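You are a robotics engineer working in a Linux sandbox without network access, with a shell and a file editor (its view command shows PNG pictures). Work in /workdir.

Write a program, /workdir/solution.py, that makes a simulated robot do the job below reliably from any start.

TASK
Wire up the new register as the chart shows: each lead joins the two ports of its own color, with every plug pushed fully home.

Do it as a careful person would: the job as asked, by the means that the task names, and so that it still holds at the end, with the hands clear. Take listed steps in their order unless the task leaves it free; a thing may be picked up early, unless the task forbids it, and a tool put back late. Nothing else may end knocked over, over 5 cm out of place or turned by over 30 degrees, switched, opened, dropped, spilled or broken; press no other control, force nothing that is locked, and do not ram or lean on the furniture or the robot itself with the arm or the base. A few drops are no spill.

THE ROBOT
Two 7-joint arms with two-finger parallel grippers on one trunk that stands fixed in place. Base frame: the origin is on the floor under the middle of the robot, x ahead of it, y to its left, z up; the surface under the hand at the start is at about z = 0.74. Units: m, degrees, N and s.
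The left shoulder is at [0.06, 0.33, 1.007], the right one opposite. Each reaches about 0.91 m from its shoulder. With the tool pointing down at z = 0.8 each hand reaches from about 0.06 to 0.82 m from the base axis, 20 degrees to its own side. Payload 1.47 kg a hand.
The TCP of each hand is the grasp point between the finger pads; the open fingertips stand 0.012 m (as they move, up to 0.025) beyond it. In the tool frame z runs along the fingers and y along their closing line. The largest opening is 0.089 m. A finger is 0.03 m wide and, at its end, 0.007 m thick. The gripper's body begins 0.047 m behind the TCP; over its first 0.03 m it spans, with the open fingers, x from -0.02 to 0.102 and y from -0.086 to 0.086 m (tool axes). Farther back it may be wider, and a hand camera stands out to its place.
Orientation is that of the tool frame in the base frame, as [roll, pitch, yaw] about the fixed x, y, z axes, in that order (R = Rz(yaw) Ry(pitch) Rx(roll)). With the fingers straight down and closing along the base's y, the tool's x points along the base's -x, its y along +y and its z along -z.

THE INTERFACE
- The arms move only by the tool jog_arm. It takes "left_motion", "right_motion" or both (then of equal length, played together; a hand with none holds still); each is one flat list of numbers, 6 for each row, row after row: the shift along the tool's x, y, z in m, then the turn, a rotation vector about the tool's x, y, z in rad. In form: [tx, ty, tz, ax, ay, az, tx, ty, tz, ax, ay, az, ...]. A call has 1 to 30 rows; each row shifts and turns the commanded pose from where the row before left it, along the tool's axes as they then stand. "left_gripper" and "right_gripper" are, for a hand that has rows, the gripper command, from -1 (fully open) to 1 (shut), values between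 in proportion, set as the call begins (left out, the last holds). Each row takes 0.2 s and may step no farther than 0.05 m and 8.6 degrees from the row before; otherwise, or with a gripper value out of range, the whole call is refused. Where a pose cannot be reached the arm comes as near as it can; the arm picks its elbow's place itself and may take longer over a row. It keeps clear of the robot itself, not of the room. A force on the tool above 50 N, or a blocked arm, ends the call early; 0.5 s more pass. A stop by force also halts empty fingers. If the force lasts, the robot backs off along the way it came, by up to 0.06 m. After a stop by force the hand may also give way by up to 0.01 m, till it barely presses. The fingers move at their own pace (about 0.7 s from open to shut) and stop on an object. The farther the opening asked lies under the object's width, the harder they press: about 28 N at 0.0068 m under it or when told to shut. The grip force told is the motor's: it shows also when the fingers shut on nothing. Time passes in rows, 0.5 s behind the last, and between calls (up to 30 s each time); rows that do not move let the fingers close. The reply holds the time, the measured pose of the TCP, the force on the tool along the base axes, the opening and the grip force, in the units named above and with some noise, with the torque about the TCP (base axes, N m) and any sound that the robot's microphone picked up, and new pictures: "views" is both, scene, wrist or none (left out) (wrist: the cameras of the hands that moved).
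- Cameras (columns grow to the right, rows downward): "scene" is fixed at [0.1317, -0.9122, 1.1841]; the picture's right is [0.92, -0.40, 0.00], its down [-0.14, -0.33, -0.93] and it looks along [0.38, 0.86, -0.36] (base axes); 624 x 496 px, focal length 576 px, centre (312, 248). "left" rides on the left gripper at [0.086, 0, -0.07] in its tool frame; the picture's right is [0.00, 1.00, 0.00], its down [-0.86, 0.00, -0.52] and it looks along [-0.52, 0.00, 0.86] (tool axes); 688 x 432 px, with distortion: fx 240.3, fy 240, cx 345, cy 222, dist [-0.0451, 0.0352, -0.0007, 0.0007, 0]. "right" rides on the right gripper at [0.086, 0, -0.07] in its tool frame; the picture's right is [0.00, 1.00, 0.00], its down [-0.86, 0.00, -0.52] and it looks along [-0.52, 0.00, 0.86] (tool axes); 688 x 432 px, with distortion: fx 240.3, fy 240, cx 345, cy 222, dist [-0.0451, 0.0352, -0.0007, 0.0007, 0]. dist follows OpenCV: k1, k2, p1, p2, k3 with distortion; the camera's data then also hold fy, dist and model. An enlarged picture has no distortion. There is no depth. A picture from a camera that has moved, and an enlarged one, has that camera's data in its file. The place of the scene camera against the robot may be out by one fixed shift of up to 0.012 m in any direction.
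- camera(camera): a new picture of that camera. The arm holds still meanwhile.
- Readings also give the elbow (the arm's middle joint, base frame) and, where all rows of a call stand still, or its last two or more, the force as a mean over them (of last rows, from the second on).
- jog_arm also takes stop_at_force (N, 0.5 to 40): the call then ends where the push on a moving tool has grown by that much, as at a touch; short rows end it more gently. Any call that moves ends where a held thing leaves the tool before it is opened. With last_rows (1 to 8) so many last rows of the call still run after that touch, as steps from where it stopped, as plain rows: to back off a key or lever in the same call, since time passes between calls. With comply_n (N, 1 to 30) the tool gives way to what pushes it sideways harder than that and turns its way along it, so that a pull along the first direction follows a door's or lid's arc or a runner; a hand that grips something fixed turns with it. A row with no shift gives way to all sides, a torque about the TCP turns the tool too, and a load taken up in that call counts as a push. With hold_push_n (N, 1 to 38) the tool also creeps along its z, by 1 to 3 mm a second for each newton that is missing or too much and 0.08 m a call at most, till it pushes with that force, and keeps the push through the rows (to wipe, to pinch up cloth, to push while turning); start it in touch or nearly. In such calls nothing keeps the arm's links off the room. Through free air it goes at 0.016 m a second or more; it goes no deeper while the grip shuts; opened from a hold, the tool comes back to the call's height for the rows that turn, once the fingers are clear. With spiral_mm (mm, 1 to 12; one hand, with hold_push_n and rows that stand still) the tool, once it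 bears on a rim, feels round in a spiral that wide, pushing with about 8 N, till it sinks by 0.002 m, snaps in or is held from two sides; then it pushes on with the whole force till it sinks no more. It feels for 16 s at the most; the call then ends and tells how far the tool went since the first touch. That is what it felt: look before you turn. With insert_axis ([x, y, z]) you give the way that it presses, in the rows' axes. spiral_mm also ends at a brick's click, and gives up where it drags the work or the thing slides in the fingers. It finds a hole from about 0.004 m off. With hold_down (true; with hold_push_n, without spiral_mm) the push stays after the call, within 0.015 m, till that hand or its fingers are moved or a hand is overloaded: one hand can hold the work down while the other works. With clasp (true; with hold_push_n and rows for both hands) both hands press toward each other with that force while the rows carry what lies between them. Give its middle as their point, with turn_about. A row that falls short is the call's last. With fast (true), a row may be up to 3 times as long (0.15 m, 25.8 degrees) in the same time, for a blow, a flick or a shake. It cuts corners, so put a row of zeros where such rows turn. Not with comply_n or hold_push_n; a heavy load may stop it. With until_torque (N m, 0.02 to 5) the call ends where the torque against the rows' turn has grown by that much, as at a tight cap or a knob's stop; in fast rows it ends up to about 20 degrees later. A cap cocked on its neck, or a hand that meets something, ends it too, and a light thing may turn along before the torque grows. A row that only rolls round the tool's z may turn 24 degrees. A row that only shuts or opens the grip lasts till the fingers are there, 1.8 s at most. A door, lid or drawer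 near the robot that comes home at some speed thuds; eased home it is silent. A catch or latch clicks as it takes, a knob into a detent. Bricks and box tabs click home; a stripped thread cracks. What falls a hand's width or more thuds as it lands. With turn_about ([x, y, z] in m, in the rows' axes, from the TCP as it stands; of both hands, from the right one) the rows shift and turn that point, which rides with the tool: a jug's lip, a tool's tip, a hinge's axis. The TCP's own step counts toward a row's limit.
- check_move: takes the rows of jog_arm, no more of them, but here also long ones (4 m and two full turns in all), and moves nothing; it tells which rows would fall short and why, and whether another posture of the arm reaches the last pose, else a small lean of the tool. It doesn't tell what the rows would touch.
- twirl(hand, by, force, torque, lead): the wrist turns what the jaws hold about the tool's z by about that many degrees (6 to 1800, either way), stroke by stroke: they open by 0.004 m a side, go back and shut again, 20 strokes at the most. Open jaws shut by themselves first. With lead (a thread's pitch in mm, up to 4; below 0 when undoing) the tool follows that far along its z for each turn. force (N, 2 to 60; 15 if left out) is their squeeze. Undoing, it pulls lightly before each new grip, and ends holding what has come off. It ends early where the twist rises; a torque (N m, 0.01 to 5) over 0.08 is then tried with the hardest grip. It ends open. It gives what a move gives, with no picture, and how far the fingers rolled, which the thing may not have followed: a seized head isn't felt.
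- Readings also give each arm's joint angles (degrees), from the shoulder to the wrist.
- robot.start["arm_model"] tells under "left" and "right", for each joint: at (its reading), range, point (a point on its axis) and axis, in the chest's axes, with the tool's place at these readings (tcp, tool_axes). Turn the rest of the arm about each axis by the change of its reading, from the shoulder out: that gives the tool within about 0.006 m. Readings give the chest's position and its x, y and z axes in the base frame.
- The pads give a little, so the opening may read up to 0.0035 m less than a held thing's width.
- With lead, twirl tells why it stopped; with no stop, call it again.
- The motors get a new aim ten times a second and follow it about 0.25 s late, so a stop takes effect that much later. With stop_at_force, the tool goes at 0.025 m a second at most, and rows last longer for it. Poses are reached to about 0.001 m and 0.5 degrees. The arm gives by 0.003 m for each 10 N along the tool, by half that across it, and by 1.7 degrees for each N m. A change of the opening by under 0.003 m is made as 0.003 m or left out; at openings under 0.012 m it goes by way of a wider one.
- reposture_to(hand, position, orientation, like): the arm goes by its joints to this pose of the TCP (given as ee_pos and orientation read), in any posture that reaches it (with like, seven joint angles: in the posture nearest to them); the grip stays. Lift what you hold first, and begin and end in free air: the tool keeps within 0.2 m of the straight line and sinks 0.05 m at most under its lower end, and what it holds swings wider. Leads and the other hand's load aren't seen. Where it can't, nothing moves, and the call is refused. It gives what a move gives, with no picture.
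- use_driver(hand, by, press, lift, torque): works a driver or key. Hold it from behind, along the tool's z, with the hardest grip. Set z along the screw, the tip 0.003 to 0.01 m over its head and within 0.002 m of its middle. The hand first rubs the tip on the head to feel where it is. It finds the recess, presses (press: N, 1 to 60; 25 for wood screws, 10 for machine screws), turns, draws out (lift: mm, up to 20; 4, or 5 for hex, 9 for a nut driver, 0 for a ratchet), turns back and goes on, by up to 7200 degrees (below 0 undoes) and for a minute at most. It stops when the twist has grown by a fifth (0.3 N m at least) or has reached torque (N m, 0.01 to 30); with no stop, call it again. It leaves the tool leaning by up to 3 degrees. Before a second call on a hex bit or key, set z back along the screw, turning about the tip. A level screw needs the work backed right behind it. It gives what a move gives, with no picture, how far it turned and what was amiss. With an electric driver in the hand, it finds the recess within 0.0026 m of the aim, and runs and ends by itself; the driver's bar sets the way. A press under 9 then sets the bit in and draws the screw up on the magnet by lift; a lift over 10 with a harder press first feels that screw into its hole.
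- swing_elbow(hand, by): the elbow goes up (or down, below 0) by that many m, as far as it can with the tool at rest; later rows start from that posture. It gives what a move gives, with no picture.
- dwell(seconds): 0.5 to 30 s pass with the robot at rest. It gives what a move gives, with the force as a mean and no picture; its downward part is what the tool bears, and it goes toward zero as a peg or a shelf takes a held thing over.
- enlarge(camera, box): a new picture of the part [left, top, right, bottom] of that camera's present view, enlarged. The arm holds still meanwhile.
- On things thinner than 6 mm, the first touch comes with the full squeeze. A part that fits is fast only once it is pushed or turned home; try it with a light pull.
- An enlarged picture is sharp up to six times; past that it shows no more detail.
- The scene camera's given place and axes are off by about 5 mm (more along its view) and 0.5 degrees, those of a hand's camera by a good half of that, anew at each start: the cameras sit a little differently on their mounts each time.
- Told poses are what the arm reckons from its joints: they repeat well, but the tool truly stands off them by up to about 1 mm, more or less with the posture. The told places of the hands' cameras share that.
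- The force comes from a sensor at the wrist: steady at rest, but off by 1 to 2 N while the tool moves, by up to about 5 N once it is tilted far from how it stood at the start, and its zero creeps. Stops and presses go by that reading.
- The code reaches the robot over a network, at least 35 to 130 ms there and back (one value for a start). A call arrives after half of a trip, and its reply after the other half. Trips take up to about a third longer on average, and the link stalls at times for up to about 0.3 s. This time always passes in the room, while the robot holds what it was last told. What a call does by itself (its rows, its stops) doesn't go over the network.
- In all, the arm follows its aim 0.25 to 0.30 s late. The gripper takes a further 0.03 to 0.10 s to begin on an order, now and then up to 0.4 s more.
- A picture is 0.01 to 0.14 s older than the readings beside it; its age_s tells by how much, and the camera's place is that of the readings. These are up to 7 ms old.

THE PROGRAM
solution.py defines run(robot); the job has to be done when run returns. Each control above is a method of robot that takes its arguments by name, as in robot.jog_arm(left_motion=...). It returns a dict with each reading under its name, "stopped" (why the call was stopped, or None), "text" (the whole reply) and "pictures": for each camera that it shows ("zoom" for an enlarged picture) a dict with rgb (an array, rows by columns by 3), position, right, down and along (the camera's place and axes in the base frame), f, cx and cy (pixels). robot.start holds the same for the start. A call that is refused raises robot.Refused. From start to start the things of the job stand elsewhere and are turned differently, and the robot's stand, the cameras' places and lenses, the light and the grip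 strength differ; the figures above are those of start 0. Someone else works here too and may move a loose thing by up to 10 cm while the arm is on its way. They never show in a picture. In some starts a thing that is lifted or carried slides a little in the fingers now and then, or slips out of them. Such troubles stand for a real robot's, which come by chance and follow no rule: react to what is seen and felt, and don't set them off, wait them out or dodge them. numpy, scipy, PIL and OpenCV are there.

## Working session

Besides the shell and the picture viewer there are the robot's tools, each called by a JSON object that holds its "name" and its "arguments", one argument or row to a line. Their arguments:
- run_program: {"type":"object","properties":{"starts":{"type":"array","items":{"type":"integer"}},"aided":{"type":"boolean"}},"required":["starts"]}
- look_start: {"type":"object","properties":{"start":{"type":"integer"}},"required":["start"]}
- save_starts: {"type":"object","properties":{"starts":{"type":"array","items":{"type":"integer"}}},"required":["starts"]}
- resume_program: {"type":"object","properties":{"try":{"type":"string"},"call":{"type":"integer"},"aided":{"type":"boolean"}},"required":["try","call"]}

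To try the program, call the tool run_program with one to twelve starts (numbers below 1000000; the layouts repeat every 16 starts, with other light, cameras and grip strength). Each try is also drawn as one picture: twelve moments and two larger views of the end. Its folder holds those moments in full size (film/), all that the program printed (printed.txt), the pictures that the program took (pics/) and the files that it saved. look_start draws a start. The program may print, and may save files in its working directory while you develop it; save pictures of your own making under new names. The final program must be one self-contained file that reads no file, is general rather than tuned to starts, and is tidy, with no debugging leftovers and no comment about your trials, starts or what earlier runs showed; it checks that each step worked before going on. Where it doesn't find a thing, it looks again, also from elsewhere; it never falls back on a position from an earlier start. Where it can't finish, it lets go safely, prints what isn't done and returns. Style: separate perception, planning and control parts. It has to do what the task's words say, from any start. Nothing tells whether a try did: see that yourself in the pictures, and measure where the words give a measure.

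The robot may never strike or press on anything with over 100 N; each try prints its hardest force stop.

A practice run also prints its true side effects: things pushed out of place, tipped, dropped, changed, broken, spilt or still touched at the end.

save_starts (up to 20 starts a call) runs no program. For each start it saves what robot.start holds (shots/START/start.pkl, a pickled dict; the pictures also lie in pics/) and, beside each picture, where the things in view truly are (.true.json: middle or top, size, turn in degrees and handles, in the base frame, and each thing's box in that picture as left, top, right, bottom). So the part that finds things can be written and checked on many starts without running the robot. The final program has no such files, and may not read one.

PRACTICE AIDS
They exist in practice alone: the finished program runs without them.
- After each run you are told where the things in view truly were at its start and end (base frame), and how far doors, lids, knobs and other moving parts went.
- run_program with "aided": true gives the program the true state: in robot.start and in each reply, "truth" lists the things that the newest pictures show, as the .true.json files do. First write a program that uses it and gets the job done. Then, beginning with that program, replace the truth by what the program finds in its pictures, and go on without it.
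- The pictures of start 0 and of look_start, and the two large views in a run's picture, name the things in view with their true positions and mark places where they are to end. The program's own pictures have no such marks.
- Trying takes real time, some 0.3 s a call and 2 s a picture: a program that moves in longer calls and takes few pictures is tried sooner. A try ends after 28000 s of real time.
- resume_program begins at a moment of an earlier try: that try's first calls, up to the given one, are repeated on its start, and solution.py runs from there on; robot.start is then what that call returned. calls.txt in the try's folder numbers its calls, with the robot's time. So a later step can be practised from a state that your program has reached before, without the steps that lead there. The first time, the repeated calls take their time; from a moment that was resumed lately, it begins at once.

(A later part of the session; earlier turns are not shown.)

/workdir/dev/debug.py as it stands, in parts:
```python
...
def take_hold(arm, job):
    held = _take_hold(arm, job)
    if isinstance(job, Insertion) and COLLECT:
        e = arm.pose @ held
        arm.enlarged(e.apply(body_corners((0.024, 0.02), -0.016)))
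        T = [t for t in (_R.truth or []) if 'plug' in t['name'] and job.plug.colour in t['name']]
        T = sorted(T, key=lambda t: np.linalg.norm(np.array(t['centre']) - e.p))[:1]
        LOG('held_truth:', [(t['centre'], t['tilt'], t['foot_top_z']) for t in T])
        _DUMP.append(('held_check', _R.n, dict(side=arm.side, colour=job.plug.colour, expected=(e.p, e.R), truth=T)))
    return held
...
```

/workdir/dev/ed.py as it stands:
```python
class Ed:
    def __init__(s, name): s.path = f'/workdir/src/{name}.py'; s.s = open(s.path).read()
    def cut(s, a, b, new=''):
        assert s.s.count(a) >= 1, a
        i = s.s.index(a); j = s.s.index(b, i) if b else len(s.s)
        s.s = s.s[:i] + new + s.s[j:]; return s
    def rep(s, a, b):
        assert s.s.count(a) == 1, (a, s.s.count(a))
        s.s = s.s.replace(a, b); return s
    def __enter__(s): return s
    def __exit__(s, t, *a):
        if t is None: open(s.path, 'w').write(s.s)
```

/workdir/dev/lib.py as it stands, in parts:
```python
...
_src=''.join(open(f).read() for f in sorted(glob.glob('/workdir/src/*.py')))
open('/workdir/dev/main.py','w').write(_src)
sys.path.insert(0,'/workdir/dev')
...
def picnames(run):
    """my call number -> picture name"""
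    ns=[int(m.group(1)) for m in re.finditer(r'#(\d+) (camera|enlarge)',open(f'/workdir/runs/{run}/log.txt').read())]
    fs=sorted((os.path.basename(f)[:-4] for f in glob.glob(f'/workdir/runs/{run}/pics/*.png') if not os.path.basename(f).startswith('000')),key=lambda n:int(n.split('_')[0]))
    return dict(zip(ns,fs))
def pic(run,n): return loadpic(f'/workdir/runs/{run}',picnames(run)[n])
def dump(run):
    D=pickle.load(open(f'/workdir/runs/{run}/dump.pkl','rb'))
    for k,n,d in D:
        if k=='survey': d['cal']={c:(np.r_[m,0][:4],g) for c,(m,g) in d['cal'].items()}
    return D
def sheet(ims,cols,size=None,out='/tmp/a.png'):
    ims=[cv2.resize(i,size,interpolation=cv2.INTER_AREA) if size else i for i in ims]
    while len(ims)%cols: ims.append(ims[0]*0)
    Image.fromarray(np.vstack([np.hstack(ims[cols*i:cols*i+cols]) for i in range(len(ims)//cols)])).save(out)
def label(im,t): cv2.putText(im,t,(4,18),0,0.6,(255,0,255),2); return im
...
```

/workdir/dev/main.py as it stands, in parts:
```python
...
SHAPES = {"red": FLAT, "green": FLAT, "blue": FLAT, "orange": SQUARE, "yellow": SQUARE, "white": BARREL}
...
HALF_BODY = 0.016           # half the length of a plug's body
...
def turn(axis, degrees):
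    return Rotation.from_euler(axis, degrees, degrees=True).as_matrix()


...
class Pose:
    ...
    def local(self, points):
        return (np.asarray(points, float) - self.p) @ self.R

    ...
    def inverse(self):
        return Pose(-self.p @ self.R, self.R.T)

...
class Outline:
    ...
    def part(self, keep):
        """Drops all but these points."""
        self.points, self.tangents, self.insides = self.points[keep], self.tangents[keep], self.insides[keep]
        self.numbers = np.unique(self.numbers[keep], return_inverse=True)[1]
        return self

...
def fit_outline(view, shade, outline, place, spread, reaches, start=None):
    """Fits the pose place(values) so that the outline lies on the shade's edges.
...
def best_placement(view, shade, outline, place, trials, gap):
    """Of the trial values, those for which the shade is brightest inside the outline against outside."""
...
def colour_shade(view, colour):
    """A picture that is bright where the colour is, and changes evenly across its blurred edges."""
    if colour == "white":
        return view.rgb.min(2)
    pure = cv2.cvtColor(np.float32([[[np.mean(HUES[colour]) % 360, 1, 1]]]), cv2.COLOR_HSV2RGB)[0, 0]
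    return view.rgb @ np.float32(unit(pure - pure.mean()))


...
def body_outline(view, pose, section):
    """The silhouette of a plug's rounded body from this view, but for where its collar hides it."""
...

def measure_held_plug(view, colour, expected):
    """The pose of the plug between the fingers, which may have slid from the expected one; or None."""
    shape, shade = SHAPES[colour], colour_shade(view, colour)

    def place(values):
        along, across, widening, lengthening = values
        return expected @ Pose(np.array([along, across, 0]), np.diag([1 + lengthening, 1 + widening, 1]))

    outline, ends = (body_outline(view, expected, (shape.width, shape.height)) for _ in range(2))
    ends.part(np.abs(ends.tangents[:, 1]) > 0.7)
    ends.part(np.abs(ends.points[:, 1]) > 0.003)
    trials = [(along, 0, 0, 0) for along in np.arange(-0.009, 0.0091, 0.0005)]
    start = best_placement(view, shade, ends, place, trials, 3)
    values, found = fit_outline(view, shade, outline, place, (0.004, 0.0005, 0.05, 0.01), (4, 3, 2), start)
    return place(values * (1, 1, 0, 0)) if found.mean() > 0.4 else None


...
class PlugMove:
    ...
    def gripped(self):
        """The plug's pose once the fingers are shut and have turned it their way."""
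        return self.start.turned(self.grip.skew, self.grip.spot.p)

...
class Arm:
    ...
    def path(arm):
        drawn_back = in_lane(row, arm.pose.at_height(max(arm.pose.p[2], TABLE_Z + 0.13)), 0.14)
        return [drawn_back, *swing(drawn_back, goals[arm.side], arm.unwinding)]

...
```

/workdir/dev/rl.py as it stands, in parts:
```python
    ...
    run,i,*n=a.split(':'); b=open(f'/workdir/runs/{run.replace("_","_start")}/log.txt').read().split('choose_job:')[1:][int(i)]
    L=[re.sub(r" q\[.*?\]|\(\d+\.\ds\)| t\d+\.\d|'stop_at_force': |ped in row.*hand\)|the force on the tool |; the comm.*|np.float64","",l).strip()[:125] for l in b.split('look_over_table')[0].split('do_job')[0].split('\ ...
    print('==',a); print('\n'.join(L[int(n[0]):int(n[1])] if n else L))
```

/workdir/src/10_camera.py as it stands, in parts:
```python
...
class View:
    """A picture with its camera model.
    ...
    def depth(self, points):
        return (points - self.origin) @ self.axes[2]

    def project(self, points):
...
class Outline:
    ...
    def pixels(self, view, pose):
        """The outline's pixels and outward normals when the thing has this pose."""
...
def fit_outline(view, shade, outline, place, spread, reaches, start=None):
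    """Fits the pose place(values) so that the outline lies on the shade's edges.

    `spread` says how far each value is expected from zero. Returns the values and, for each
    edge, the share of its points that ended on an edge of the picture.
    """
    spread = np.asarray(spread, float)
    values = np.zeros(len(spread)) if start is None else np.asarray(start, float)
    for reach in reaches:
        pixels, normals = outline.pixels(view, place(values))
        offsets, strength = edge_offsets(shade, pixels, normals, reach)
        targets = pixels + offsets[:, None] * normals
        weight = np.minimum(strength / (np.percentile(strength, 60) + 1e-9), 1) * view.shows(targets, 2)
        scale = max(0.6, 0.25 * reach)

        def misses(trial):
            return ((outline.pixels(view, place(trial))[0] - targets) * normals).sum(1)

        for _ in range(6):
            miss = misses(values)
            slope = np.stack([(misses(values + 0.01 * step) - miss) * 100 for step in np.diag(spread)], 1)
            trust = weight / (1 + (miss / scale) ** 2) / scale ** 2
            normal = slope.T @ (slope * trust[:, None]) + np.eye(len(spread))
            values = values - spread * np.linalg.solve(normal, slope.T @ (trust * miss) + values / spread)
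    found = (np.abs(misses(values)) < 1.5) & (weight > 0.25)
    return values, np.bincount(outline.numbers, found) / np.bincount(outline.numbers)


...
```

View /tmp/a.png

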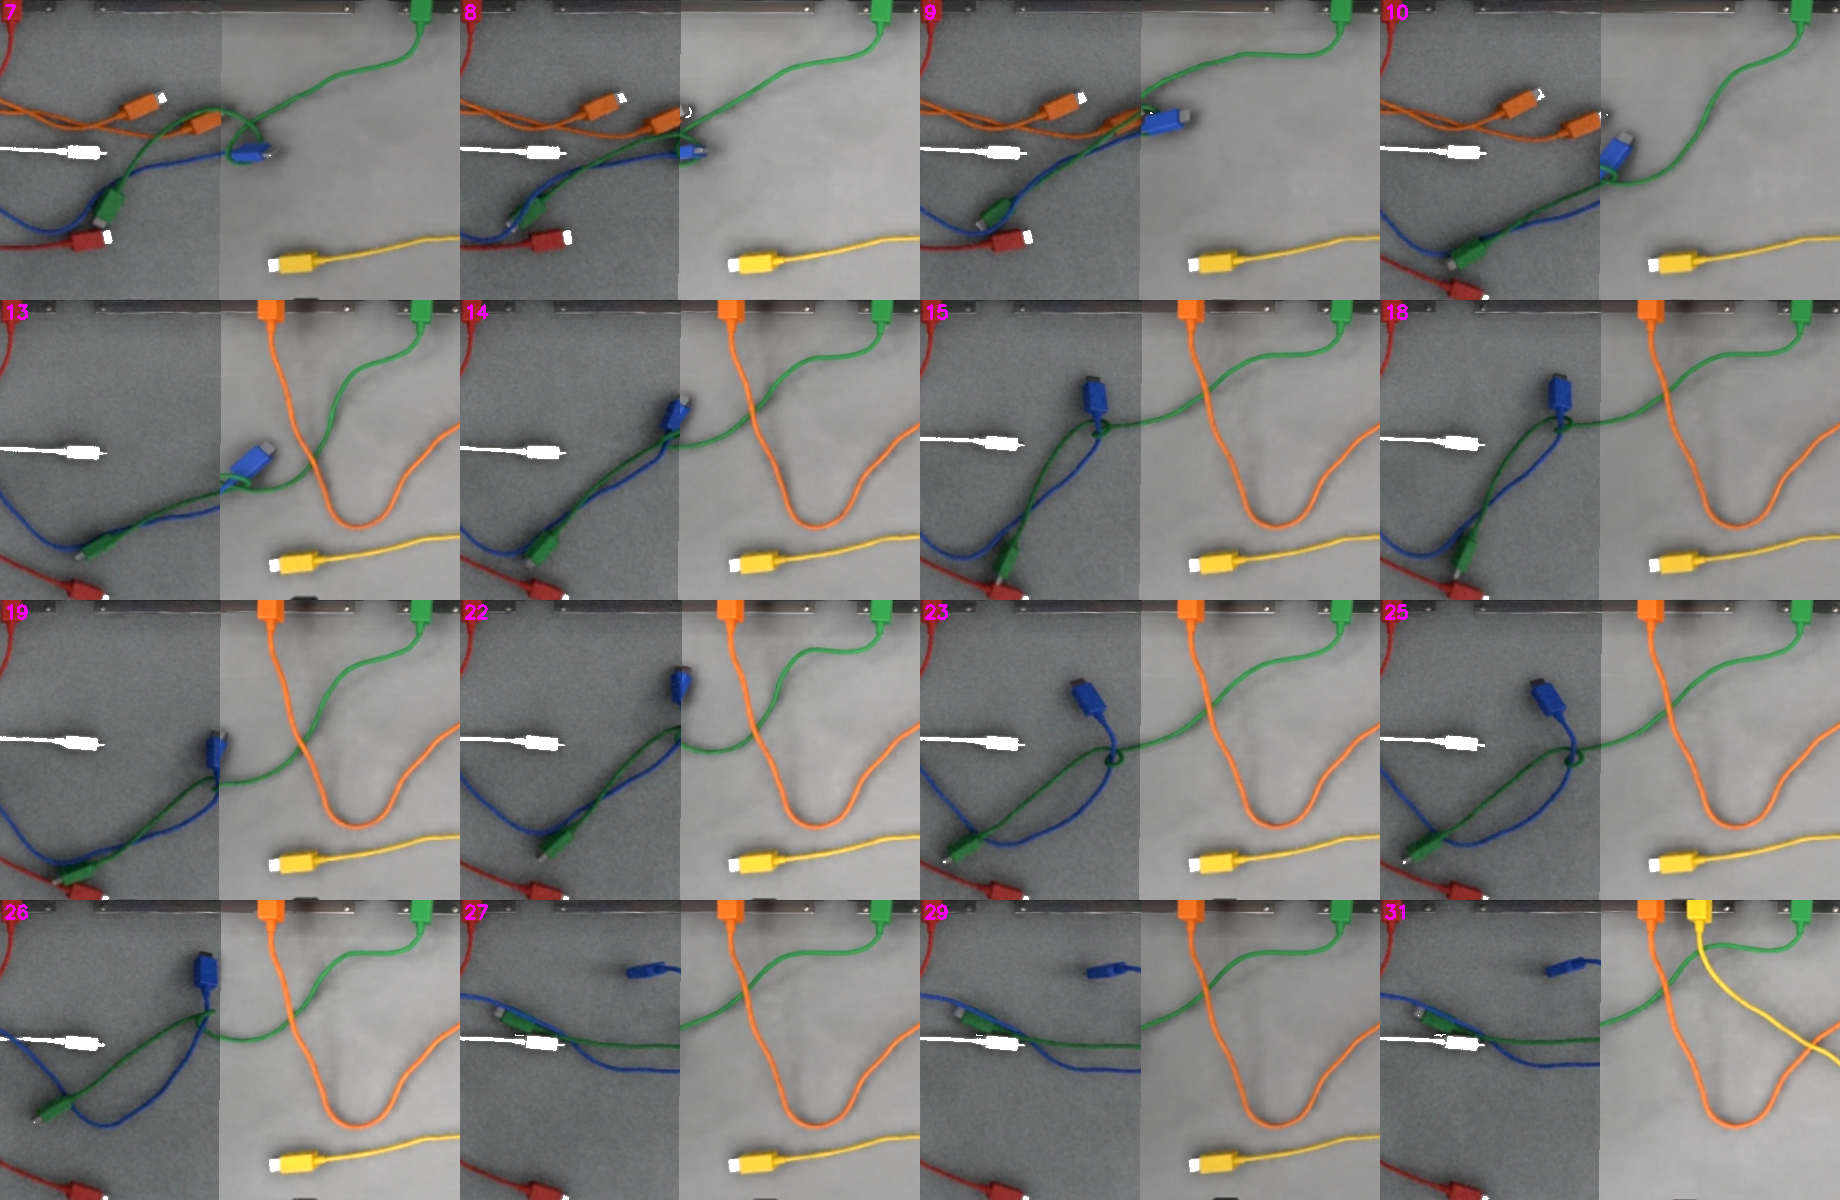

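```bash
cd /workdir; cat > /tmp/p1.py <<'E'
import sys; sys.path.insert(0,'/workdir/dev')
from lib import *
def helds(pat=('032','033','034')):
    for r in sorted(g for p in pat for g in glob.glob(f'/workdir/runs/{p}_*')):
        run=os.path.basename(r)
        try: D=dump(run)
        except Exception: continue
        S=[d for k,n,d in D if k=='survey'][0]; names=picnames(run)
        for i,(k,n,d) in enumerate(D):
            if k=='held_check' and n in names:
                nxt=D[i+1] if i+1<len(D) and D[i+1][0]=='measure_held_plug' else None
                yield run,n,d,S['cal'][d['side']],nxt
if __name__=='__main__':
    H=list(helds()); print(len(H), Counter(h[2]['truth'][0]['tilt'] for h in H if h[2]['truth']))
    ims=[]
    sel=[h for h in H if h[2]['truth'] and h[2]['truth'][0]['tilt']<86 and h[4]]+[h for h in H if h[4]][3:9]
    for run,n,d,cal,nxt in sel[:21]:
        for m,e in ((n,d['expected']),(nxt[1],nxt[2]['expected'])):
            v=View(pic(run,m),*cal); e=Pose(*e); sh=SHAPES[d['colour']]
            im=np.ascontiguousarray(np.clip(v.rgb*1.5,0,255).astype('u1'))
            for q in body_outline(v,e,(sh.width,sh.height)).pixels(v,e)[0]: cv2.circle(im,tuple(q.round().astype(int)),1,(0,255,255),-1)
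            c=v.project(e.p).ravel(); s=v.focal[0]/v.depth(e.p)/6000
            M=np.array([[s,0,c[0]-s*130],[0,s,c[1]-s*170]]).astype(float)
            im=cv2.warpAffine(im,M,(260,340),flags=cv2.WARP_INVERSE_MAP|cv2.INTER_LINEAR)
            ims.append(label(im,f"{run[2:].replace('start','')} {m} t{d['truth'][0]['tilt'] if d['truth'] else '?'}"))
    print(len(sel)); sheet(ims[:36],6)
E
python /tmp/p1.py; cat src/10_camera.py
```

```text
279 Counter({90: 199, 89: 10, 88: 6, 87: 4, 82: 2, 86: 2, 83: 2, 91: 2, 81: 1, 94: 1, 93: 1, 80: 1, 59: 1, 78: 1, 79: 1, 70: 1, 67: 1})
17
# ----------------------------------------------------------------------------
# Perception: cameras and outline fitting
# ----------------------------------------------------------------------------

class View:
    """A picture with its camera model.

    `mount` corrects the camera's place (along its own axes) and its roll, `gains` its colour cast.
    """

    def __init__(self, picture, mount=np.zeros(4), gains=np.ones(3)):
        self.rgb = (np.asarray(picture["rgb"], np.float32) * np.float32(gains)).astype(np.float32)
        self.axes = turn("z", mount[3]) @ np.array([picture["right"], picture["down"], picture["along"]], float)
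        self.origin = np.asarray(picture["position"], float) + mount[:3] @ self.axes
        self.focal = np.array([picture["f"], picture.get("fy", picture["f"])])
        self.centre = np.array([picture["cx"], picture["cy"]])
        self.dist = np.asarray(picture.get("dist", np.zeros(5)), float)

    def depth(self, points):
        return (points - self.origin) @ self.axes[2]

    def project(self, points):
        local = (points - self.origin) @ self.axes.T
        depth = np.maximum(local[..., 2], 1e-3)
        x, y = np.clip(local[..., 0] / depth, -3, 3), np.clip(local[..., 1] / depth, -3, 3)
        k1, k2, p1, p2, k3 = self.dist
        r2 = x * x + y * y
        radial = 1 + r2 * (k1 + r2 * (k2 + r2 * k3))
        u = x * radial + 2 * p1 * x * y + p2 * (r2 + 2 * x * x)
        v = y * radial + p1 * (r2 + 2 * y * y) + 2 * p2 * x * y
        return np.stack([u, v], -1) * self.focal + self.centre

    def on_plane(self, pixels, point, normal):
        """Where the rays through these pixels meet a plane."""
        matrix = np.array([[self.focal[0], 0, self.centre[0]], [0, self.focal[1], self.centre[1]], [0, 0, 1]])
        flat = cv2.undistortPoints(np.asarray(pixels, float).reshape(-1, 1, 2), matrix, self.dist).reshape(-1, 2)
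        rays = np.c_[flat, np.ones(len(flat))] @ self.axes
        return self.origin + rays * ((point - self.origin) @ normal / (rays @ normal))[:, None]

    def shows(self, pixels, margin=1):
        rows, columns = self.rgb.shape[:2]
        return np.all((pixels >= margin) & (pixels <= np.array([columns, rows]) - 1 - margin), axis=-1)


def sample(image, pixels):
    """Bilinear values of an image at pixels of shape (a, b, 2)."""
    pixels = pixels.astype(np.float32)
    return cv2.remap(image, pixels[..., 0], pixels[..., 1], cv2.INTER_LINEAR, borderMode=cv2.BORDER_REPLICATE)


class Outline:
    """Points on the edges of a thing, in its own frame, each with a direction and a point on its bright side."""

    def __init__(self, edges, radius=0.0, spacing=0.001):
        points, tangents, insides, numbers = [], [], [], []
        for number, (start, end, inside) in enumerate(edges):
            start, end = np.asarray(start, float), np.asarray(end, float)
            count = max(3, int(np.linalg.norm(end - start) / spacing))
            for share in (np.arange(count) + 0.5) / count:
                points.append(start + share * (end - start))
                tangents.append(unit(end - start))
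                insides.append(inside)
                numbers.append(number)
        self.points, self.tangents = np.array(points), np.array(tangents)
        self.insides, self.numbers, self.radius = np.array(insides, float), np.array(numbers), radius

    def part(self, keep):
        """Drops all but these points."""
        self.points, self.tangents, self.insides = self.points[keep], self.tangents[keep], self.insides[keep]
        self.numbers = np.unique(self.numbers[keep], return_inverse=True)[1]
        return self

    def pixels(self, view, pose):
        """The outline's pixels and outward normals when the thing has this pose."""
        points = pose.apply(self.points)
        pixels = view.project(points)
        along = view.project(points + 1e-4 * self.tangents @ pose.R.T) - pixels
        normals = along[:, ::-1] * [1, -1] / (np.linalg.norm(along, axis=1, keepdims=True) + 1e-12)
        normals *= np.sign(((pixels - view.project(pose.apply(self.insides))) * normals).sum(1))[:, None]
        if self.radius:
            rays = points - view.origin
            outward = np.cross(rays, self.tangents @ pose.R.T)
            outward /= np.linalg.norm(outward, axis=1, keepdims=True)
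            step = view.project(points + self.radius * outward) - pixels
            pixels = pixels + normals * np.abs((step * normals).sum(1))[:, None]
        return pixels, normals


def edge_offsets(shade, pixels, normals, reach):
    """How far along each normal the shade drops most, and how steeply."""
    steps = np.arange(-reach - 2, reach + 2.01, 0.5)
    profiles = sample(shade, pixels[:, None] + steps[None, :, None] * normals[:, None])
    drop = -ndimage.gaussian_filter1d(profiles, 1.6, order=1, axis=1, mode="nearest")
    best = np.argmax((drop * np.exp(-0.5 * (steps / (1.5 * reach)) ** 2))[:, 4:-4], axis=1) + 4
    rows = np.arange(len(best))
    before, peak, after = drop[rows, best - 1], drop[rows, best], drop[rows, best + 1]
    bend = np.minimum(before - 2 * peak + after, -1e-9)
    return steps[best] + 0.5 * np.clip(0.5 * (before - after) / bend, -1, 1), np.maximum(peak, 0)


def fit_outline(view, shade, outline, place, spread, reaches, start=None):
    """Fits the pose place(values) so that the outline lies on the shade's edges.

    `spread` says how far each value is expected from zero. Returns the values and, for each
    edge, the share of its points that ended on an edge of the picture.
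    """
    spread = np.asarray(spread, float)
    values = np.zeros(len(spread)) if start is None else np.asarray(start, float)
    for reach in reaches:
        pixels, normals = outline.pixels(view, place(values))
        offsets, strength = edge_offsets(shade, pixels, normals, reach)
        targets = pixels + offsets[:, None] * normals
        weight = np.minimum(strength / (np.percentile(strength, 60) + 1e-9), 1) * view.shows(targets, 2)
        scale = max(0.6, 0.25 * reach)

        def misses(trial):
            return ((outline.pixels(view, place(trial))[0] - targets) * normals).sum(1)

        for _ in range(6):
            miss = misses(values)
            slope = np.stack([(misses(values + 0.01 * step) - miss) * 100 for step in np.diag(spread)], 1)
            trust = weight / (1 + (miss / scale) ** 2) / scale ** 2
            normal = slope.T @ (slope * trust[:, None]) + np.eye(len(spread))
            values = values - spread * np.linalg.solve(normal, slope.T @ (trust * miss) + values / spread)
    found = (np.abs(misses(values)) < 1.5) & (weight > 0.25)
    return values, np.bincount(outline.numbers, found) / np.bincount(outline.numbers)


def best_placement(view, shade, outline, place, trials, gap):
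    """Of the trial values, those for which the shade is brightest inside the outline against outside."""
    def contrast(values):
        pixels, normals = outline.pixels(view, place(values))
        pairs = sample(shade, np.stack([pixels - gap * normals, pixels + gap * normals], 1))
        return np.sum(pairs[:, 0] - pairs[:, 1])

    return max(trials, key=contrast)
```

View /tmp/a.png

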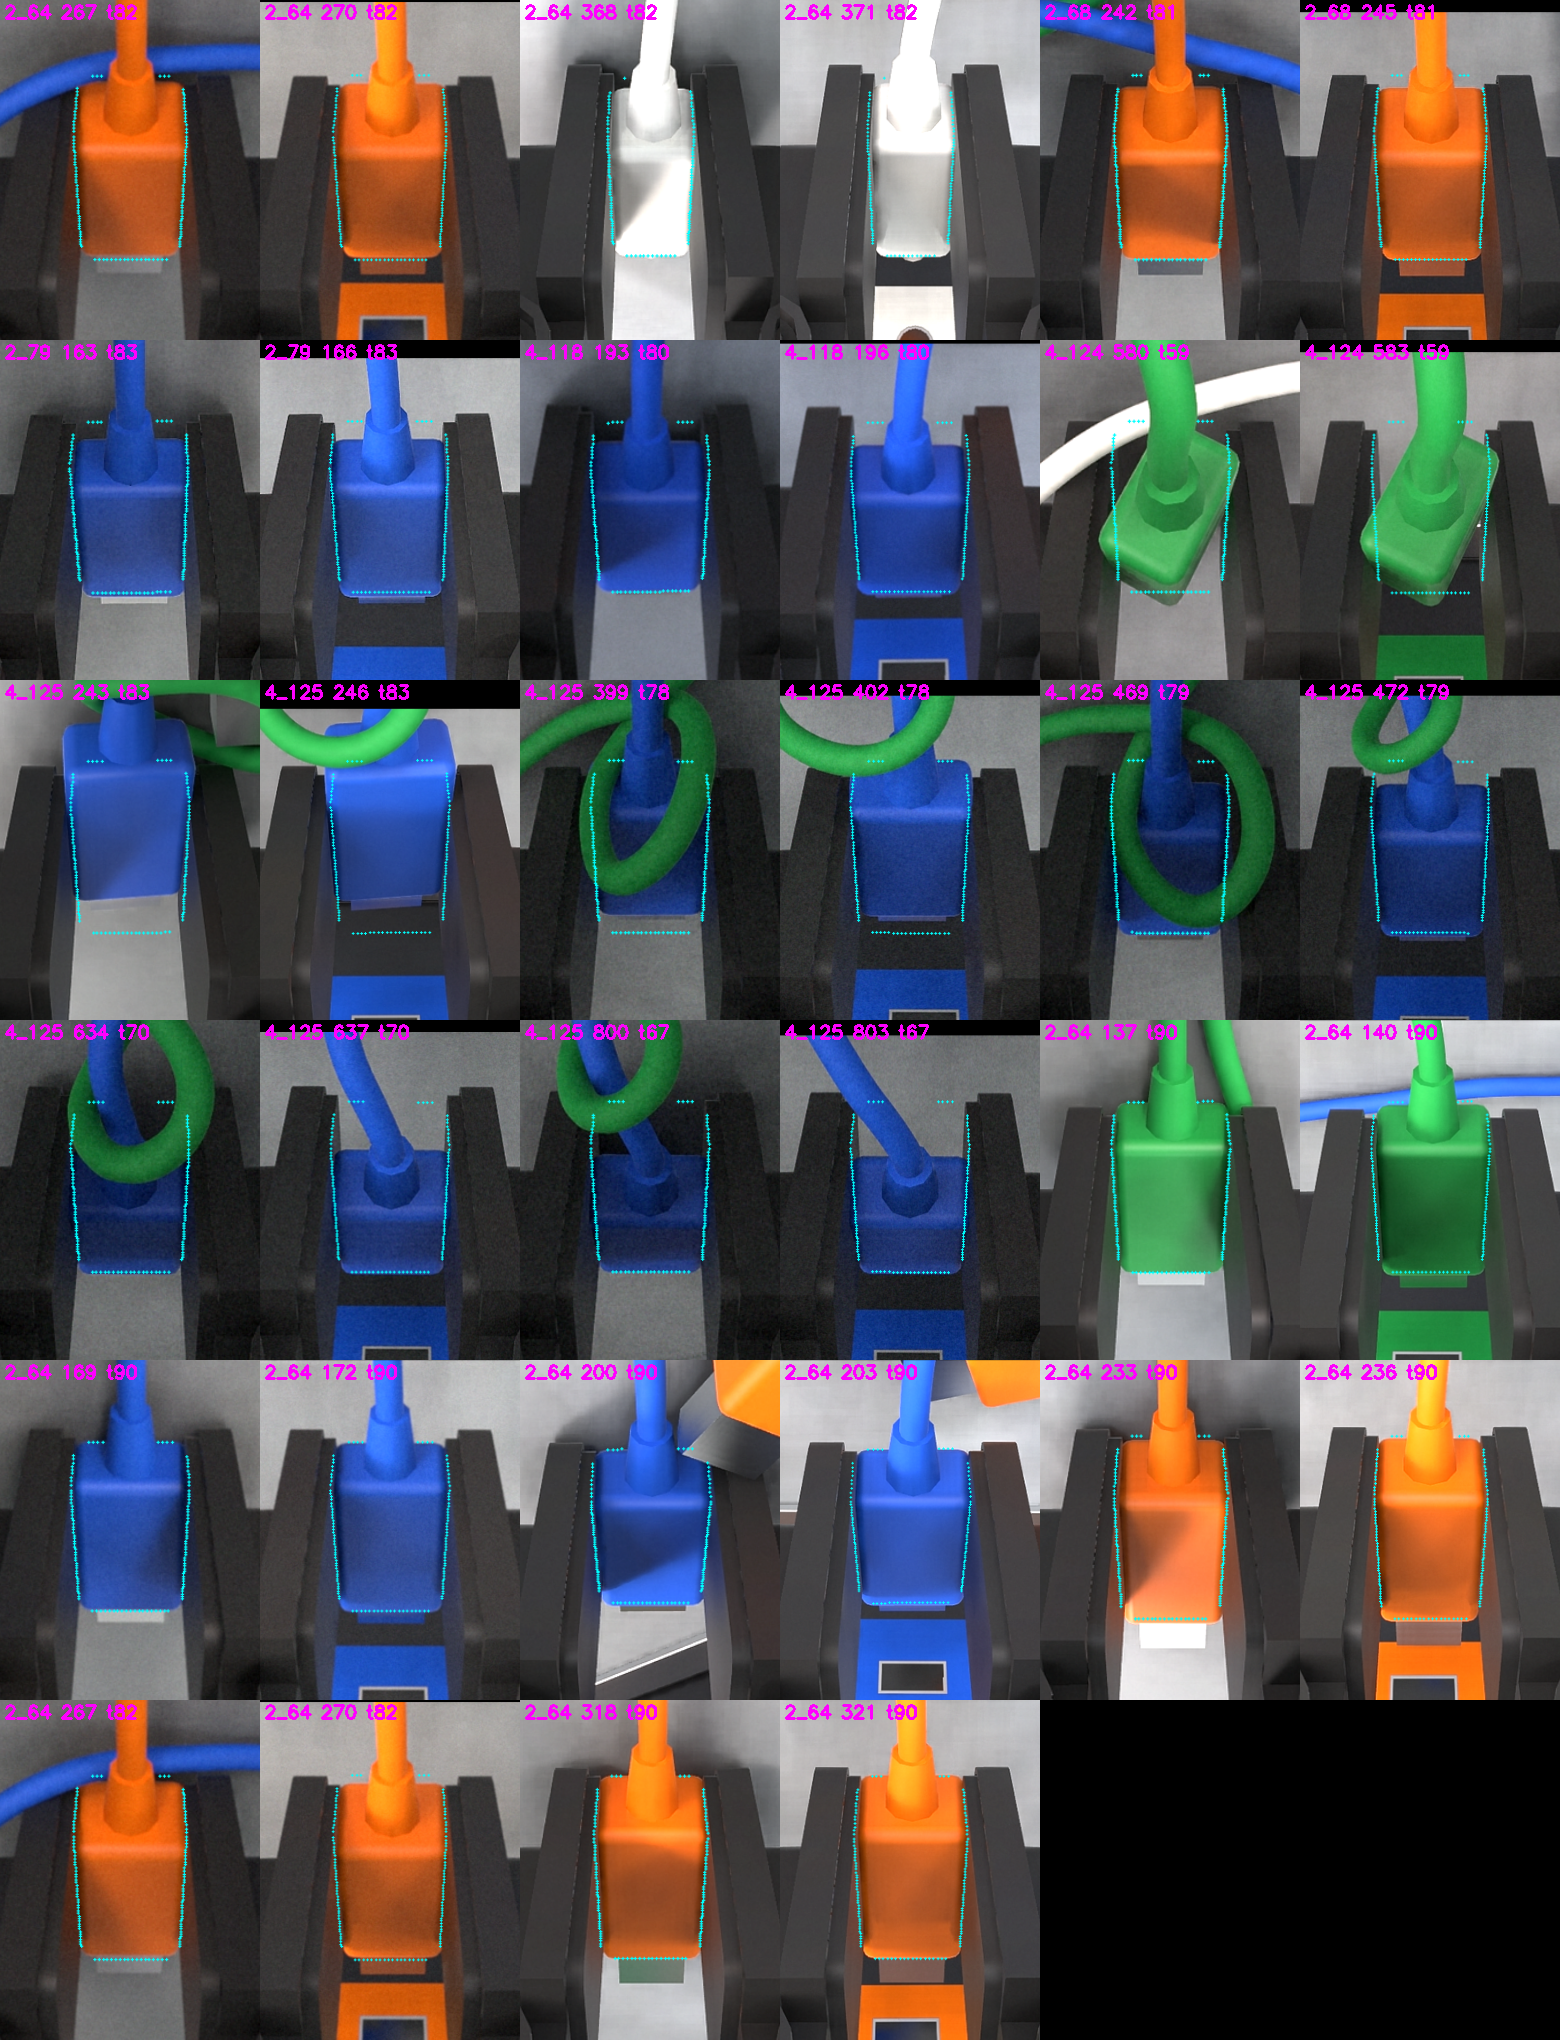

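```bash
cd /workdir; python - <<'E'
import sys; sys.path.insert(0,'dev')
from ed import Ed
with Ed('30_plugs') as e:
    e.cut('def measure_held_plug', None, '''def measure_held_plug(view, colour, expected):
    """The pose of the plug between the fingers, or None.

    Against the expected one it may have slid, and one of its ends may have been off the table when it was gripped.
    """
    shape, shade = SHAPES[colour], colour_shade(view, colour)
    underside = np.array([(-HALF_BODY + 0.001, 0, -shape.height / 2), (HALF_BODY - 0.001, 0, -shape.height / 2),
                          (HALF_BODY + shape.tip, 0, 0.0012 - shape.rim[1] / 2)])

    def place(values):
        along, across, pitch, widening = values
        R = turn("y", pitch)
        rise = -(underside @ R[2]).min() - shape.height / 2
        return expected @ Pose(np.array([along, across, rise]), R * (1, 1 + widening, 1))

    outline, ends = (body_outline(view, expected, (shape.width, shape.height)) for _ in range(2))
    ends.part(np.abs(ends.tangents[:, 1]) > 0.7)
    ends.part(np.abs(ends.points[:, 1]) > 0.003)
    trials = [(along, 0, pitch, 0) for along in np.arange(-0.011, 0.0091, 0.0005) for pitch in range(-12, 28, 3)]
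    start = best_placement(view, shade, ends, place, trials, 4)
    values, found = fit_outline(view, shade, outline, place, (0.004, 0.0005, 10, 0.05), (5, 3, 2), start)
    return place(values * (1, 1, 1, 0)) if found.mean() > 0.4 else None
''')
E
cat > /tmp/p2.py <<'E'
import sys; sys.path.insert(0,'/tmp')
from p1 import *
from multiprocessing import Pool
def one(h):
    run,n,d,cal,nxt=h; out=[]
    for m,e in [(n,d['expected'])]+([(nxt[1],nxt[2]['expected'])] if nxt else []):
        try: v=View(pic(run,m),*cal)
        except Exception: out.append(None); continue
        e=Pose(*e); o=measure_held_plug(v,d['colour'],e)
        out.append(o and (np.degrees(np.arcsin(-(e.inverse()@o).R[2,0])), e.local(o.p)*1000, (np.array(d['truth'][0]['centre'])-o.p)@e.R*1000 if d['truth'] else None))
    return run,n,d['colour'],d['truth'][0]['tilt'] if d['truth'] else None,out
if __name__=='__main__':
    t=time.time(); R=Pool(2).map(one,list(helds())); print(time.time()-t); pickle.dump(R,open('/tmp/p2.pkl','wb'))
    for c in SHAPES:
        for k in (0,1):
            a=np.array([r[4][k][0] for r in R if r[2]==c and r[3] in (90,None) and len(r[4])>k and r[4][k]])
            print(c,k,len(a),np.percentile(a,[0,5,25,50,75,95,100]).round(1), 'none',sum(1 for r in R if r[2]==c and len(r[4])>k and not r[4][k]))
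    for r in R:
        if r[3] not in (90,None,89,91) or any(o and abs(o[0])>4 for o in r[4]): print(r[0][2:].replace('start',''),r[1],r[2],r[3] and 90-r[3],[o and (round(o[0],1),round(o[1][0],1)) for o in r[4]], r[4][0] and r[4][0][2] is not None and r[4][0][2].round(1))
E
python /tmp/p2.py | sed 's/np.float64//g'
```

```text
74.4844102859497
red 0 41 [-1.  -0.9 -0.4 -0.1 -0.   0.5  1.5] none 0
red 1 40 [-8.8 -8.2 -3.4 -0.6 -0.   0.7  1.1] none 0
green 0 41 [-1.5 -0.7 -0.1  0.2  0.5  1.4 13.6] none 1
green 1 39 [-7.5 -4.8 -0.7 -0.2  0.4  0.8  2.5] none 1
blue 0 44 [-0.8 -0.7 -0.3 -0.   0.4 12.7 18.6] none 0
blue 1 40 [-14.   -7.   -2.9  -0.3   0.3   1.7   6.8] none 4
orange 0 36 [-7.4 -1.  -0.3 -0.1  0.4  1.4  2. ] none 0
orange 1 35 [-1.1 -0.8 -0.5 -0.2  0.2  1.   1.2] none 0
yellow 0 43 [-0.7 -0.6 -0.2  0.1  0.7  1.5  1.7] none 0
yellow 1 43 [-2.  -1.1 -0.5 -0.   0.5  1.3  1.9] none 0
white 0 37 [-8.8 -1.2 -0.4 15.7 20.2 27.3 32.7] none 0
white 1 33 [-9.6 -0.4 15.2 17.1 22.7 26.9 28.2] none 3
2_64 47 white 0 [((19.2), (-0.2)), ((15.0), (0.5))] [ 0.8  0.2 -4.1]
2_64 169 blue 0 [((0.7), (-0.5)), ((-5.5), (-0.3))] [-0.4 -0.1  0.3]
2_64 267 orange 8 [((7.9), (-1.7)), ((7.1), (-1.1))] [0.9 0.1 0. ]
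2_64 368 white 8 [((5.9), (-0.4)), ((2.7), (0.0))] [-2.4 -1.   1. ]
2_64 473 green 0 [((13.6), (-2.7)), ((-0.8), (-3.5))] [-0.4 -0.1 -2.9]
2_65 51 white 0 [((-0.3), (-0.1)), ((16.2), (-0.1))] [-0.4 -0.6  0.4]
2_65 223 blue 0 [((6.0), (-9.5)), ((6.8), (-10.4))] [-5.4  0.5 -1. ]
2_67 113 white 3 [((4.2), (-0.5)), ((1.6), (-0.1))] [-1.9 -1.  -0.6]
2_67 318 white 0 [((18.1), (-0.4)), ((15.2), (0.2))] [-0.8  0.6 -3.8]
2_67 350 red 0 [((0.2), (0.0)), ((-6.8), (-0.0))] [-0.5  0.8  0.4]
2_68 54 white 0 [((17.9), (3.1)), ((15.6), (3.1))] [-0.7  0.8 -3.8]
2_68 158 blue 0 [((0.3), (0.2)), ((-5.7), (-1.0))] [-1.2 -0.2  0.4]
2_68 242 orange 9 [((8.4), (-0.8)), ((7.8), (-0.5))] [-0.2 -0.3 -0.1]
2_68 342 white 0 [((16.7), (-0.5)), ((23.8), (-0.5))] [ 0.3  1.6 -3.5]
2_69 16 red 0 [((-0.1), (0.7)), ((-6.0), (0.3))] [-0.4 -0.1  0.5]
2_69 82 white 0 [((-0.9), (0.6)), ((22.9), (0.7))] [-1.5  0.3  0.3]
2_69 148 blue 0 [((0.5), (0.6)), ((-6.1), (0.3))] [-1.3  0.3  0.4]
2_69 327 white 0 [((15.6), (-0.1)), ((16.2), (0.5))] [ 0.8 -0.3 -3.3]
2_69 359 red 0 [((-0.2), (0.3)), ((-8.5), (-1.0))] [-0.4 -0.6  0.4]
2_71 85 white 0 [((25.3), (-0.8)), ((20.2), (-0.6))] [ 0.1  0.2 -5.8]
2_71 320 white 0 [((5.5), (-0.6)), ((18.8), (-2.3))] [-0.2  0.8 -0.9]
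2_72 50 red 0 [((-0.9), (0.6)), ((-7.0), (-0.4))] [-2.3 -0.2  0.3]
2_72 113 white 0 [((20.2), (0.6)), ((28.2), (0.3))] [-1.5 -0.4 -4.3]
2_72 417 white 0 [((-1.0), (0.5)), ((22.1), (-0.1))] [-2.1  0.1  0.2]
2_73 49 red 0 [((0.5), (0.4)), ((-4.6), (0.3))] [-1.3  0.3  0.4]
2_73 81 white 1 [((21.2), (1.1)), ((27.0), (-0.5))] [-2.4 -0.  -4.5]
2_73 110 green 0 [((1.4), (-0.6)), ((-4.7), (-0.1))] [0.6 0.3 0.1]
2_75 148 blue 0 [((15.3), (-0.2)), None] [-0.1  0.  -3.3]
2_75 193 blue -4 [((9.0), (-15.2))] [-14.3  -0.4   5.1]
2_75 268 blue 4 [((2.5), (0.8)), ((3.1), (0.0))] [-3.   0.   0.8]
2_76 50 white 0 [((24.9), (0.2)), ((24.1), (0.3))] [-1.  -0.4 -5.6]
2_76 149 blue 0 [((-0.1), (-1.2)), ((-6.0), (-1.6))] [-0.6 -0.7  0.5]
2_76 184 blue 0 [((13.2), (-5.8)), ((0.2), (-6.1))] [-0.2 -0.5 -2.8]
2_77 50 red 0 [((0.4), (0.2)), ((-6.0), (0.4))] [-0.1  0.9  0.4]
2_77 86 white 0 [((18.9), (0.1)), ((15.6), (0.5))] [-0.1 -0.5 -4. ]
2_79 115 white 0 [((17.6), (0.0)), None] [-0.6  0.6 -3.7]
2_79 163 blue 7 [((7.2), (0.8)), ((7.2), (0.8))] [-1.3 -0.5  0.7]
3_100 32 blue 3 [((2.7), (0.2)), ((2.5), (0.4))] [-1.9  0.3 -0.2]
3_81 38 blue 0 [((1.3), (0.6)), ((-13.6), (-6.4))] [ 0.2 -0.1  0.2]
3_91 138 green 0 [((0.2), (0.3)), ((-4.9), (0.8))] [-1.3 -0.5  0.4]
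3_92 16 blue 0 [((-0.5), (0.2)), ((-6.7), (-0.3))] [-2.5  0.3  0.4]
3_93 17 blue 2 [((0.9), (1.1)), ((0.5), (1.8))] [-2.4  1.1  0.3]
3_97 35 blue 0 [((-0.3), (-0.2)), ((-6.1), (-0.9))] [-1.   0.9  0.4]
3_97 70 blue -3 [((-3.8), (-0.9)), ((-3.4), (-0.7))] [-1.6 -0.1 -0.5]
3_97 103 green 0 [((-1.0), (0.0)), ((-7.5), (-0.6))] [-1.7  0.   0.2]
4_113 51 white 0 [((26.4), (-0.0)), ((21.7), (-0.3))] [-0.8  0.3 -6.2]
4_113 205 blue 0 [((6.7), (-12.9)), ((3.6), (-8.1))] [-1.2 -0.4 -1.3]
4_113 404 white 0 [((15.7), (-0.8)), ((26.0), (-0.4))] [-0.8  0.  -3.3]
4_114 111 white 0 [((11.7), (-0.2)), ((26.2), (0.5))] [-1.6 -0.2 -2.4]
4_114 287 white 0 [((-8.8), (-5.8)), ((-9.6), (-6.2))] [ 3.3  0.1 -1.7]
4_114 393 green 0 [((-0.5), (0.3)), ((-4.7), (-2.4))] [-1.8  0.6  0.4]
4_116 54 white 0 [((-0.4), (8.6)), ((12.8), (8.0))] [-1.9  0.6  0.4]
4_116 85 red 2 [((1.2), (0.4)), ((-4.6), (-0.1))] [-3.  -0.   1.2]
4_116 216 red 2 [((-2.6), (2.3)), ((-9.5), (1.7))] [-5.8  1.1  3.8]
4_116 523 orange 4 [((4.7), (0.2)), ((3.9), (0.3))] [ 0.2  0.9 -0.2]
4_116 623 blue 0 [((-0.2), (0.0)), ((-5.4), (-1.0))] [-2.9  0.7  0.4]
4_116 653 white 0 [((32.7), (-2.0)), ((12.4), (-2.1))] [-0.5 -0.4 -8.5]
4_117 78 white 0 [((31.0), (-0.9)), ((25.6), (-0.5))] [-0.6  0.2 -7.9]
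4_117 299 white 0 [((-1.0), (-0.3)), ((15.3), (-0.1))] [-1.1 -0.6  0.2]
4_118 81 red 0 [((-0.9), (0.7)), ((-8.2), (0.5))] [-3.4  0.2  0.3]
4_118 160 blue 3 [((0.9), (1.1)), ((-5.7), (1.8))] [-2.6  0.6  0.3]
4_118 193 blue 10 [((10.3), (-0.5)), ((9.8), (0.5))] [-0.9  0.8 -0.1]
4_118 270 orange 2 [((2.5), (-0.2)), ((2.8), (-0.5))] [1.5 0.6 0.3]
4_118 348 green 0 [((-1.5), (1.3)), ((-4.8), (0.7))] [-2.5  1.   0.1]
4_118 378 white 0 [((20.7), (-0.3))] [-0.3  0.3 -4.4]
4_118 397 white 0 [((21.1), (-0.3)), ((15.9), (-0.2))] [-0.1  0.5 -4.5]
4_122 82 red 0 [((0.1), (0.1)), ((-8.8), (-4.4))] [-1.  -0.4  0.5]
4_122 113 white -1 [((20.4), (0.8)), None] [-0.9 -0.1 -4.3]
4_122 283 orange 2 [((1.9), (0.9)), ((1.3), (1.2))] [ 1.1  0.1 -0.5]
4_122 387 white 1 [((8.5), (1.6))] [-1.6 -0.9 -1.7]
4_122 406 white 0 [((25.1), (-0.1)), ((28.1), (-0.6))] [-0.9 -0.7 -5.7]
4_123 46 white 0 [((9.7), (-0.5)), ((22.7), (-0.1))] [-1.2 -0.9 -1.9]
4_123 143 blue 0 [((9.8), (0.1)), ((-14.0), (-8.3))] [-1.9  0.3 -2. ]
4_123 518 white 0 [((18.8), (-0.2)), ((21.3), (-0.1))] [-0.   0.3 -4. ]
4_124 88 white 0 [((-0.9), (-0.1)), ((17.1), (0.3))] [-1.2  0.5  0.3]
4_124 188 blue 0 [((18.6), (-8.8)), ((0.6), (-8.5))] [-0.3  0.5 -4.2]
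4_124 244 orange 0 [((-7.4), (-1.0)), ((-0.5), (4.2))] [ 6.6 -0.1 -1.9]
4_124 351 white 0 [((21.0), (-0.4)), ((19.6), (-0.8))] [ 0.  -0.1 -4.4]
4_124 580 green 31 [None, None] None
4_125 50 red 0 [((-0.3), (0.4)), ((-5.9), (-0.5))] [-1.4  0.2  0.4]
4_125 119 white 0 [((17.3), (-0.0)), ((16.1), (-0.9))] [-0.3  0.2 -3.7]
4_125 153 blue 3 [((3.7), (0.1)), ((3.8), (0.0))] [-1.2 -1.   0.6]
4_125 243 blue 7 [((6.2), (-9.8)), ((5.8), (-9.7))] [-3.3  1.   1.9]
4_125 399 blue 12 [((11.6), (-5.3)), ((18.4), (-5.0))] [-0.9 -0.3  0.6]
4_125 469 blue 11 [((10.5), (0.2)), ((10.3), (0.6))] [-0.9 -1.  -0.1]
4_125 634 blue 20 [((27.5), (-1.2)), ((20.9), (-0.1))] [ 1.6 -0.5 -2.6]
4_125 800 blue 23 [((24.0), (-1.3)), ((23.9), (-0.8))] [ 0.9 -0.  -1.3]
4_126 115 white 0 [((15.5), (-0.3)), ((17.7), (-0.4))] [-2.1 -0.5 -3.3]
4_126 182 blue 1 [((1.1), (0.2)), ((-4.5), (0.2))] [-1.3  0.3  0.2]
4_126 250 orange 2 [((0.6), (0.2)), ((1.1), (-0.0))] [-0.2 -0.1 -0.1]
4_126 318 red 0 [((-0.4), (0.4)), ((-6.5), (0.1))] [-1.2  0.6  0.4]
```

```bash
cd /workdir; grep -n -A22 'def colour_masks' src/20_ports.py | cut -d- -f2- | head -40; cat > /tmp/p3.py <<'E'
import sys; sys.path.insert(0,'/tmp')
from p1 import *
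want=[a.split(':') for a in sys.argv[1:]]; ims=[]
for run,n,d,cal,nxt in helds():
    for w in want:
        if run[2:].replace('start','')==w[0] and n==int(w[1]):
            m,e=(n,d['expected']) if w[2]=='0' else (nxt[1],nxt[2]['expected'])
            v=View(pic(run,m),*cal); e=Pose(*e); sh=SHAPES[d['colour']]; o=measure_held_plug(v,d['colour'],e)
            S=colour_shade(v,d['colour']); S=(S-S.min())/np.ptp(S)*255
            for im in (np.clip(v.rgb,0,255),np.dstack([S]*3)):
                im=np.ascontiguousarray(im.astype('u1'))
                if o:
                    for q in body_outline(v,e,(sh.width,sh.height)).pixels(v,o)[0]: cv2.circle(im,tuple(q.round().astype(int)),1,(0,255,255),-1)
                c=v.project(e.p).ravel(); s=v.focal[0]/v.depth(e.p)/5000
                M=np.array([[s,0,c[0]-s*80],[0,s,c[1]-s*140]]).astype(float)
                ims.append(label(cv2.warpAffine(im,M,(160,280),flags=cv2.WARP_INVERSE_MAP|cv2.INTER_LINEAR),':'.join(w)))
print(v.rgb.shape,v.focal[0]/v.depth(e.p)); sheet(ims,10)
E
python /tmp/p3.py 2_64:47:0 2_64:47:1 2_71:85:1 2_72:113:1 4_114:287:1 2_79:115:1 4_117:78:1 2_64:169:1 2_69:359:1 3_81:38:1 4_123:143:1 4_122:82:1 2_75:148:1 2_65:223:1 4_113:205:1 4_113:205:0 4_124:188:0 4_124:188:1 4_124:244:0 4_116:216:1 4_116:85:1 2_75:193:0 2_64:473:0 2_65:223:0 2_76:184:0
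```

```text
43:def colour_masks(rgb, grey):
    """For each lead's colour, how surely each pixel has it (0 to 1). `grey` is the table's brightness."""
    hue, saturation, value = cv2.split(cv2.cvtColor(rgb, cv2.COLOR_RGB2HSV))
    vivid = ramp(saturation, 0.2, 0.4) * ramp(value / grey, 0.25, 0.45)
    masks = {colour: vivid * ((hue - low) % 360 < high - low) for colour, (low, high) in HUES.items()}
    masks["white"] = ramp(rgb.min(2) / grey, 1.1, 1.28) * (1 - ramp(saturation, 0.15, 0.25))
    return {colour: mask.astype(np.float32) for colour, mask in masks.items()}


def colour_shade(view, colour):
    """A picture that is bright where the colour is, and changes evenly across its blurred edges."""
    if colour == "white":
        return view.rgb.min(2)
    pure = cv2.cvtColor(np.float32([[[np.mean(HUES[colour]) % 360, 1, 1]]]), cv2.COLOR_HSV2RGB)[0, 0]
    return view.rgb @ np.float32(unit(pure - pure.mean()))


def port_outline(shape, visible_width=None):
    """A port's edges: those of its patch and of its rim, or as much as shows through a gap this wide."""
    half_y, half_z = np.array(PATCH) / 2
    span = half_y - 0.004 if visible_width is None else visible_width / 2
    edges = [((0, -span, z), (0, span, z), (0, 0, 0)) for z in (-half_z, half_z)]
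    if visible_width is None:
(433, 688, 3) 5243.727965804389
```

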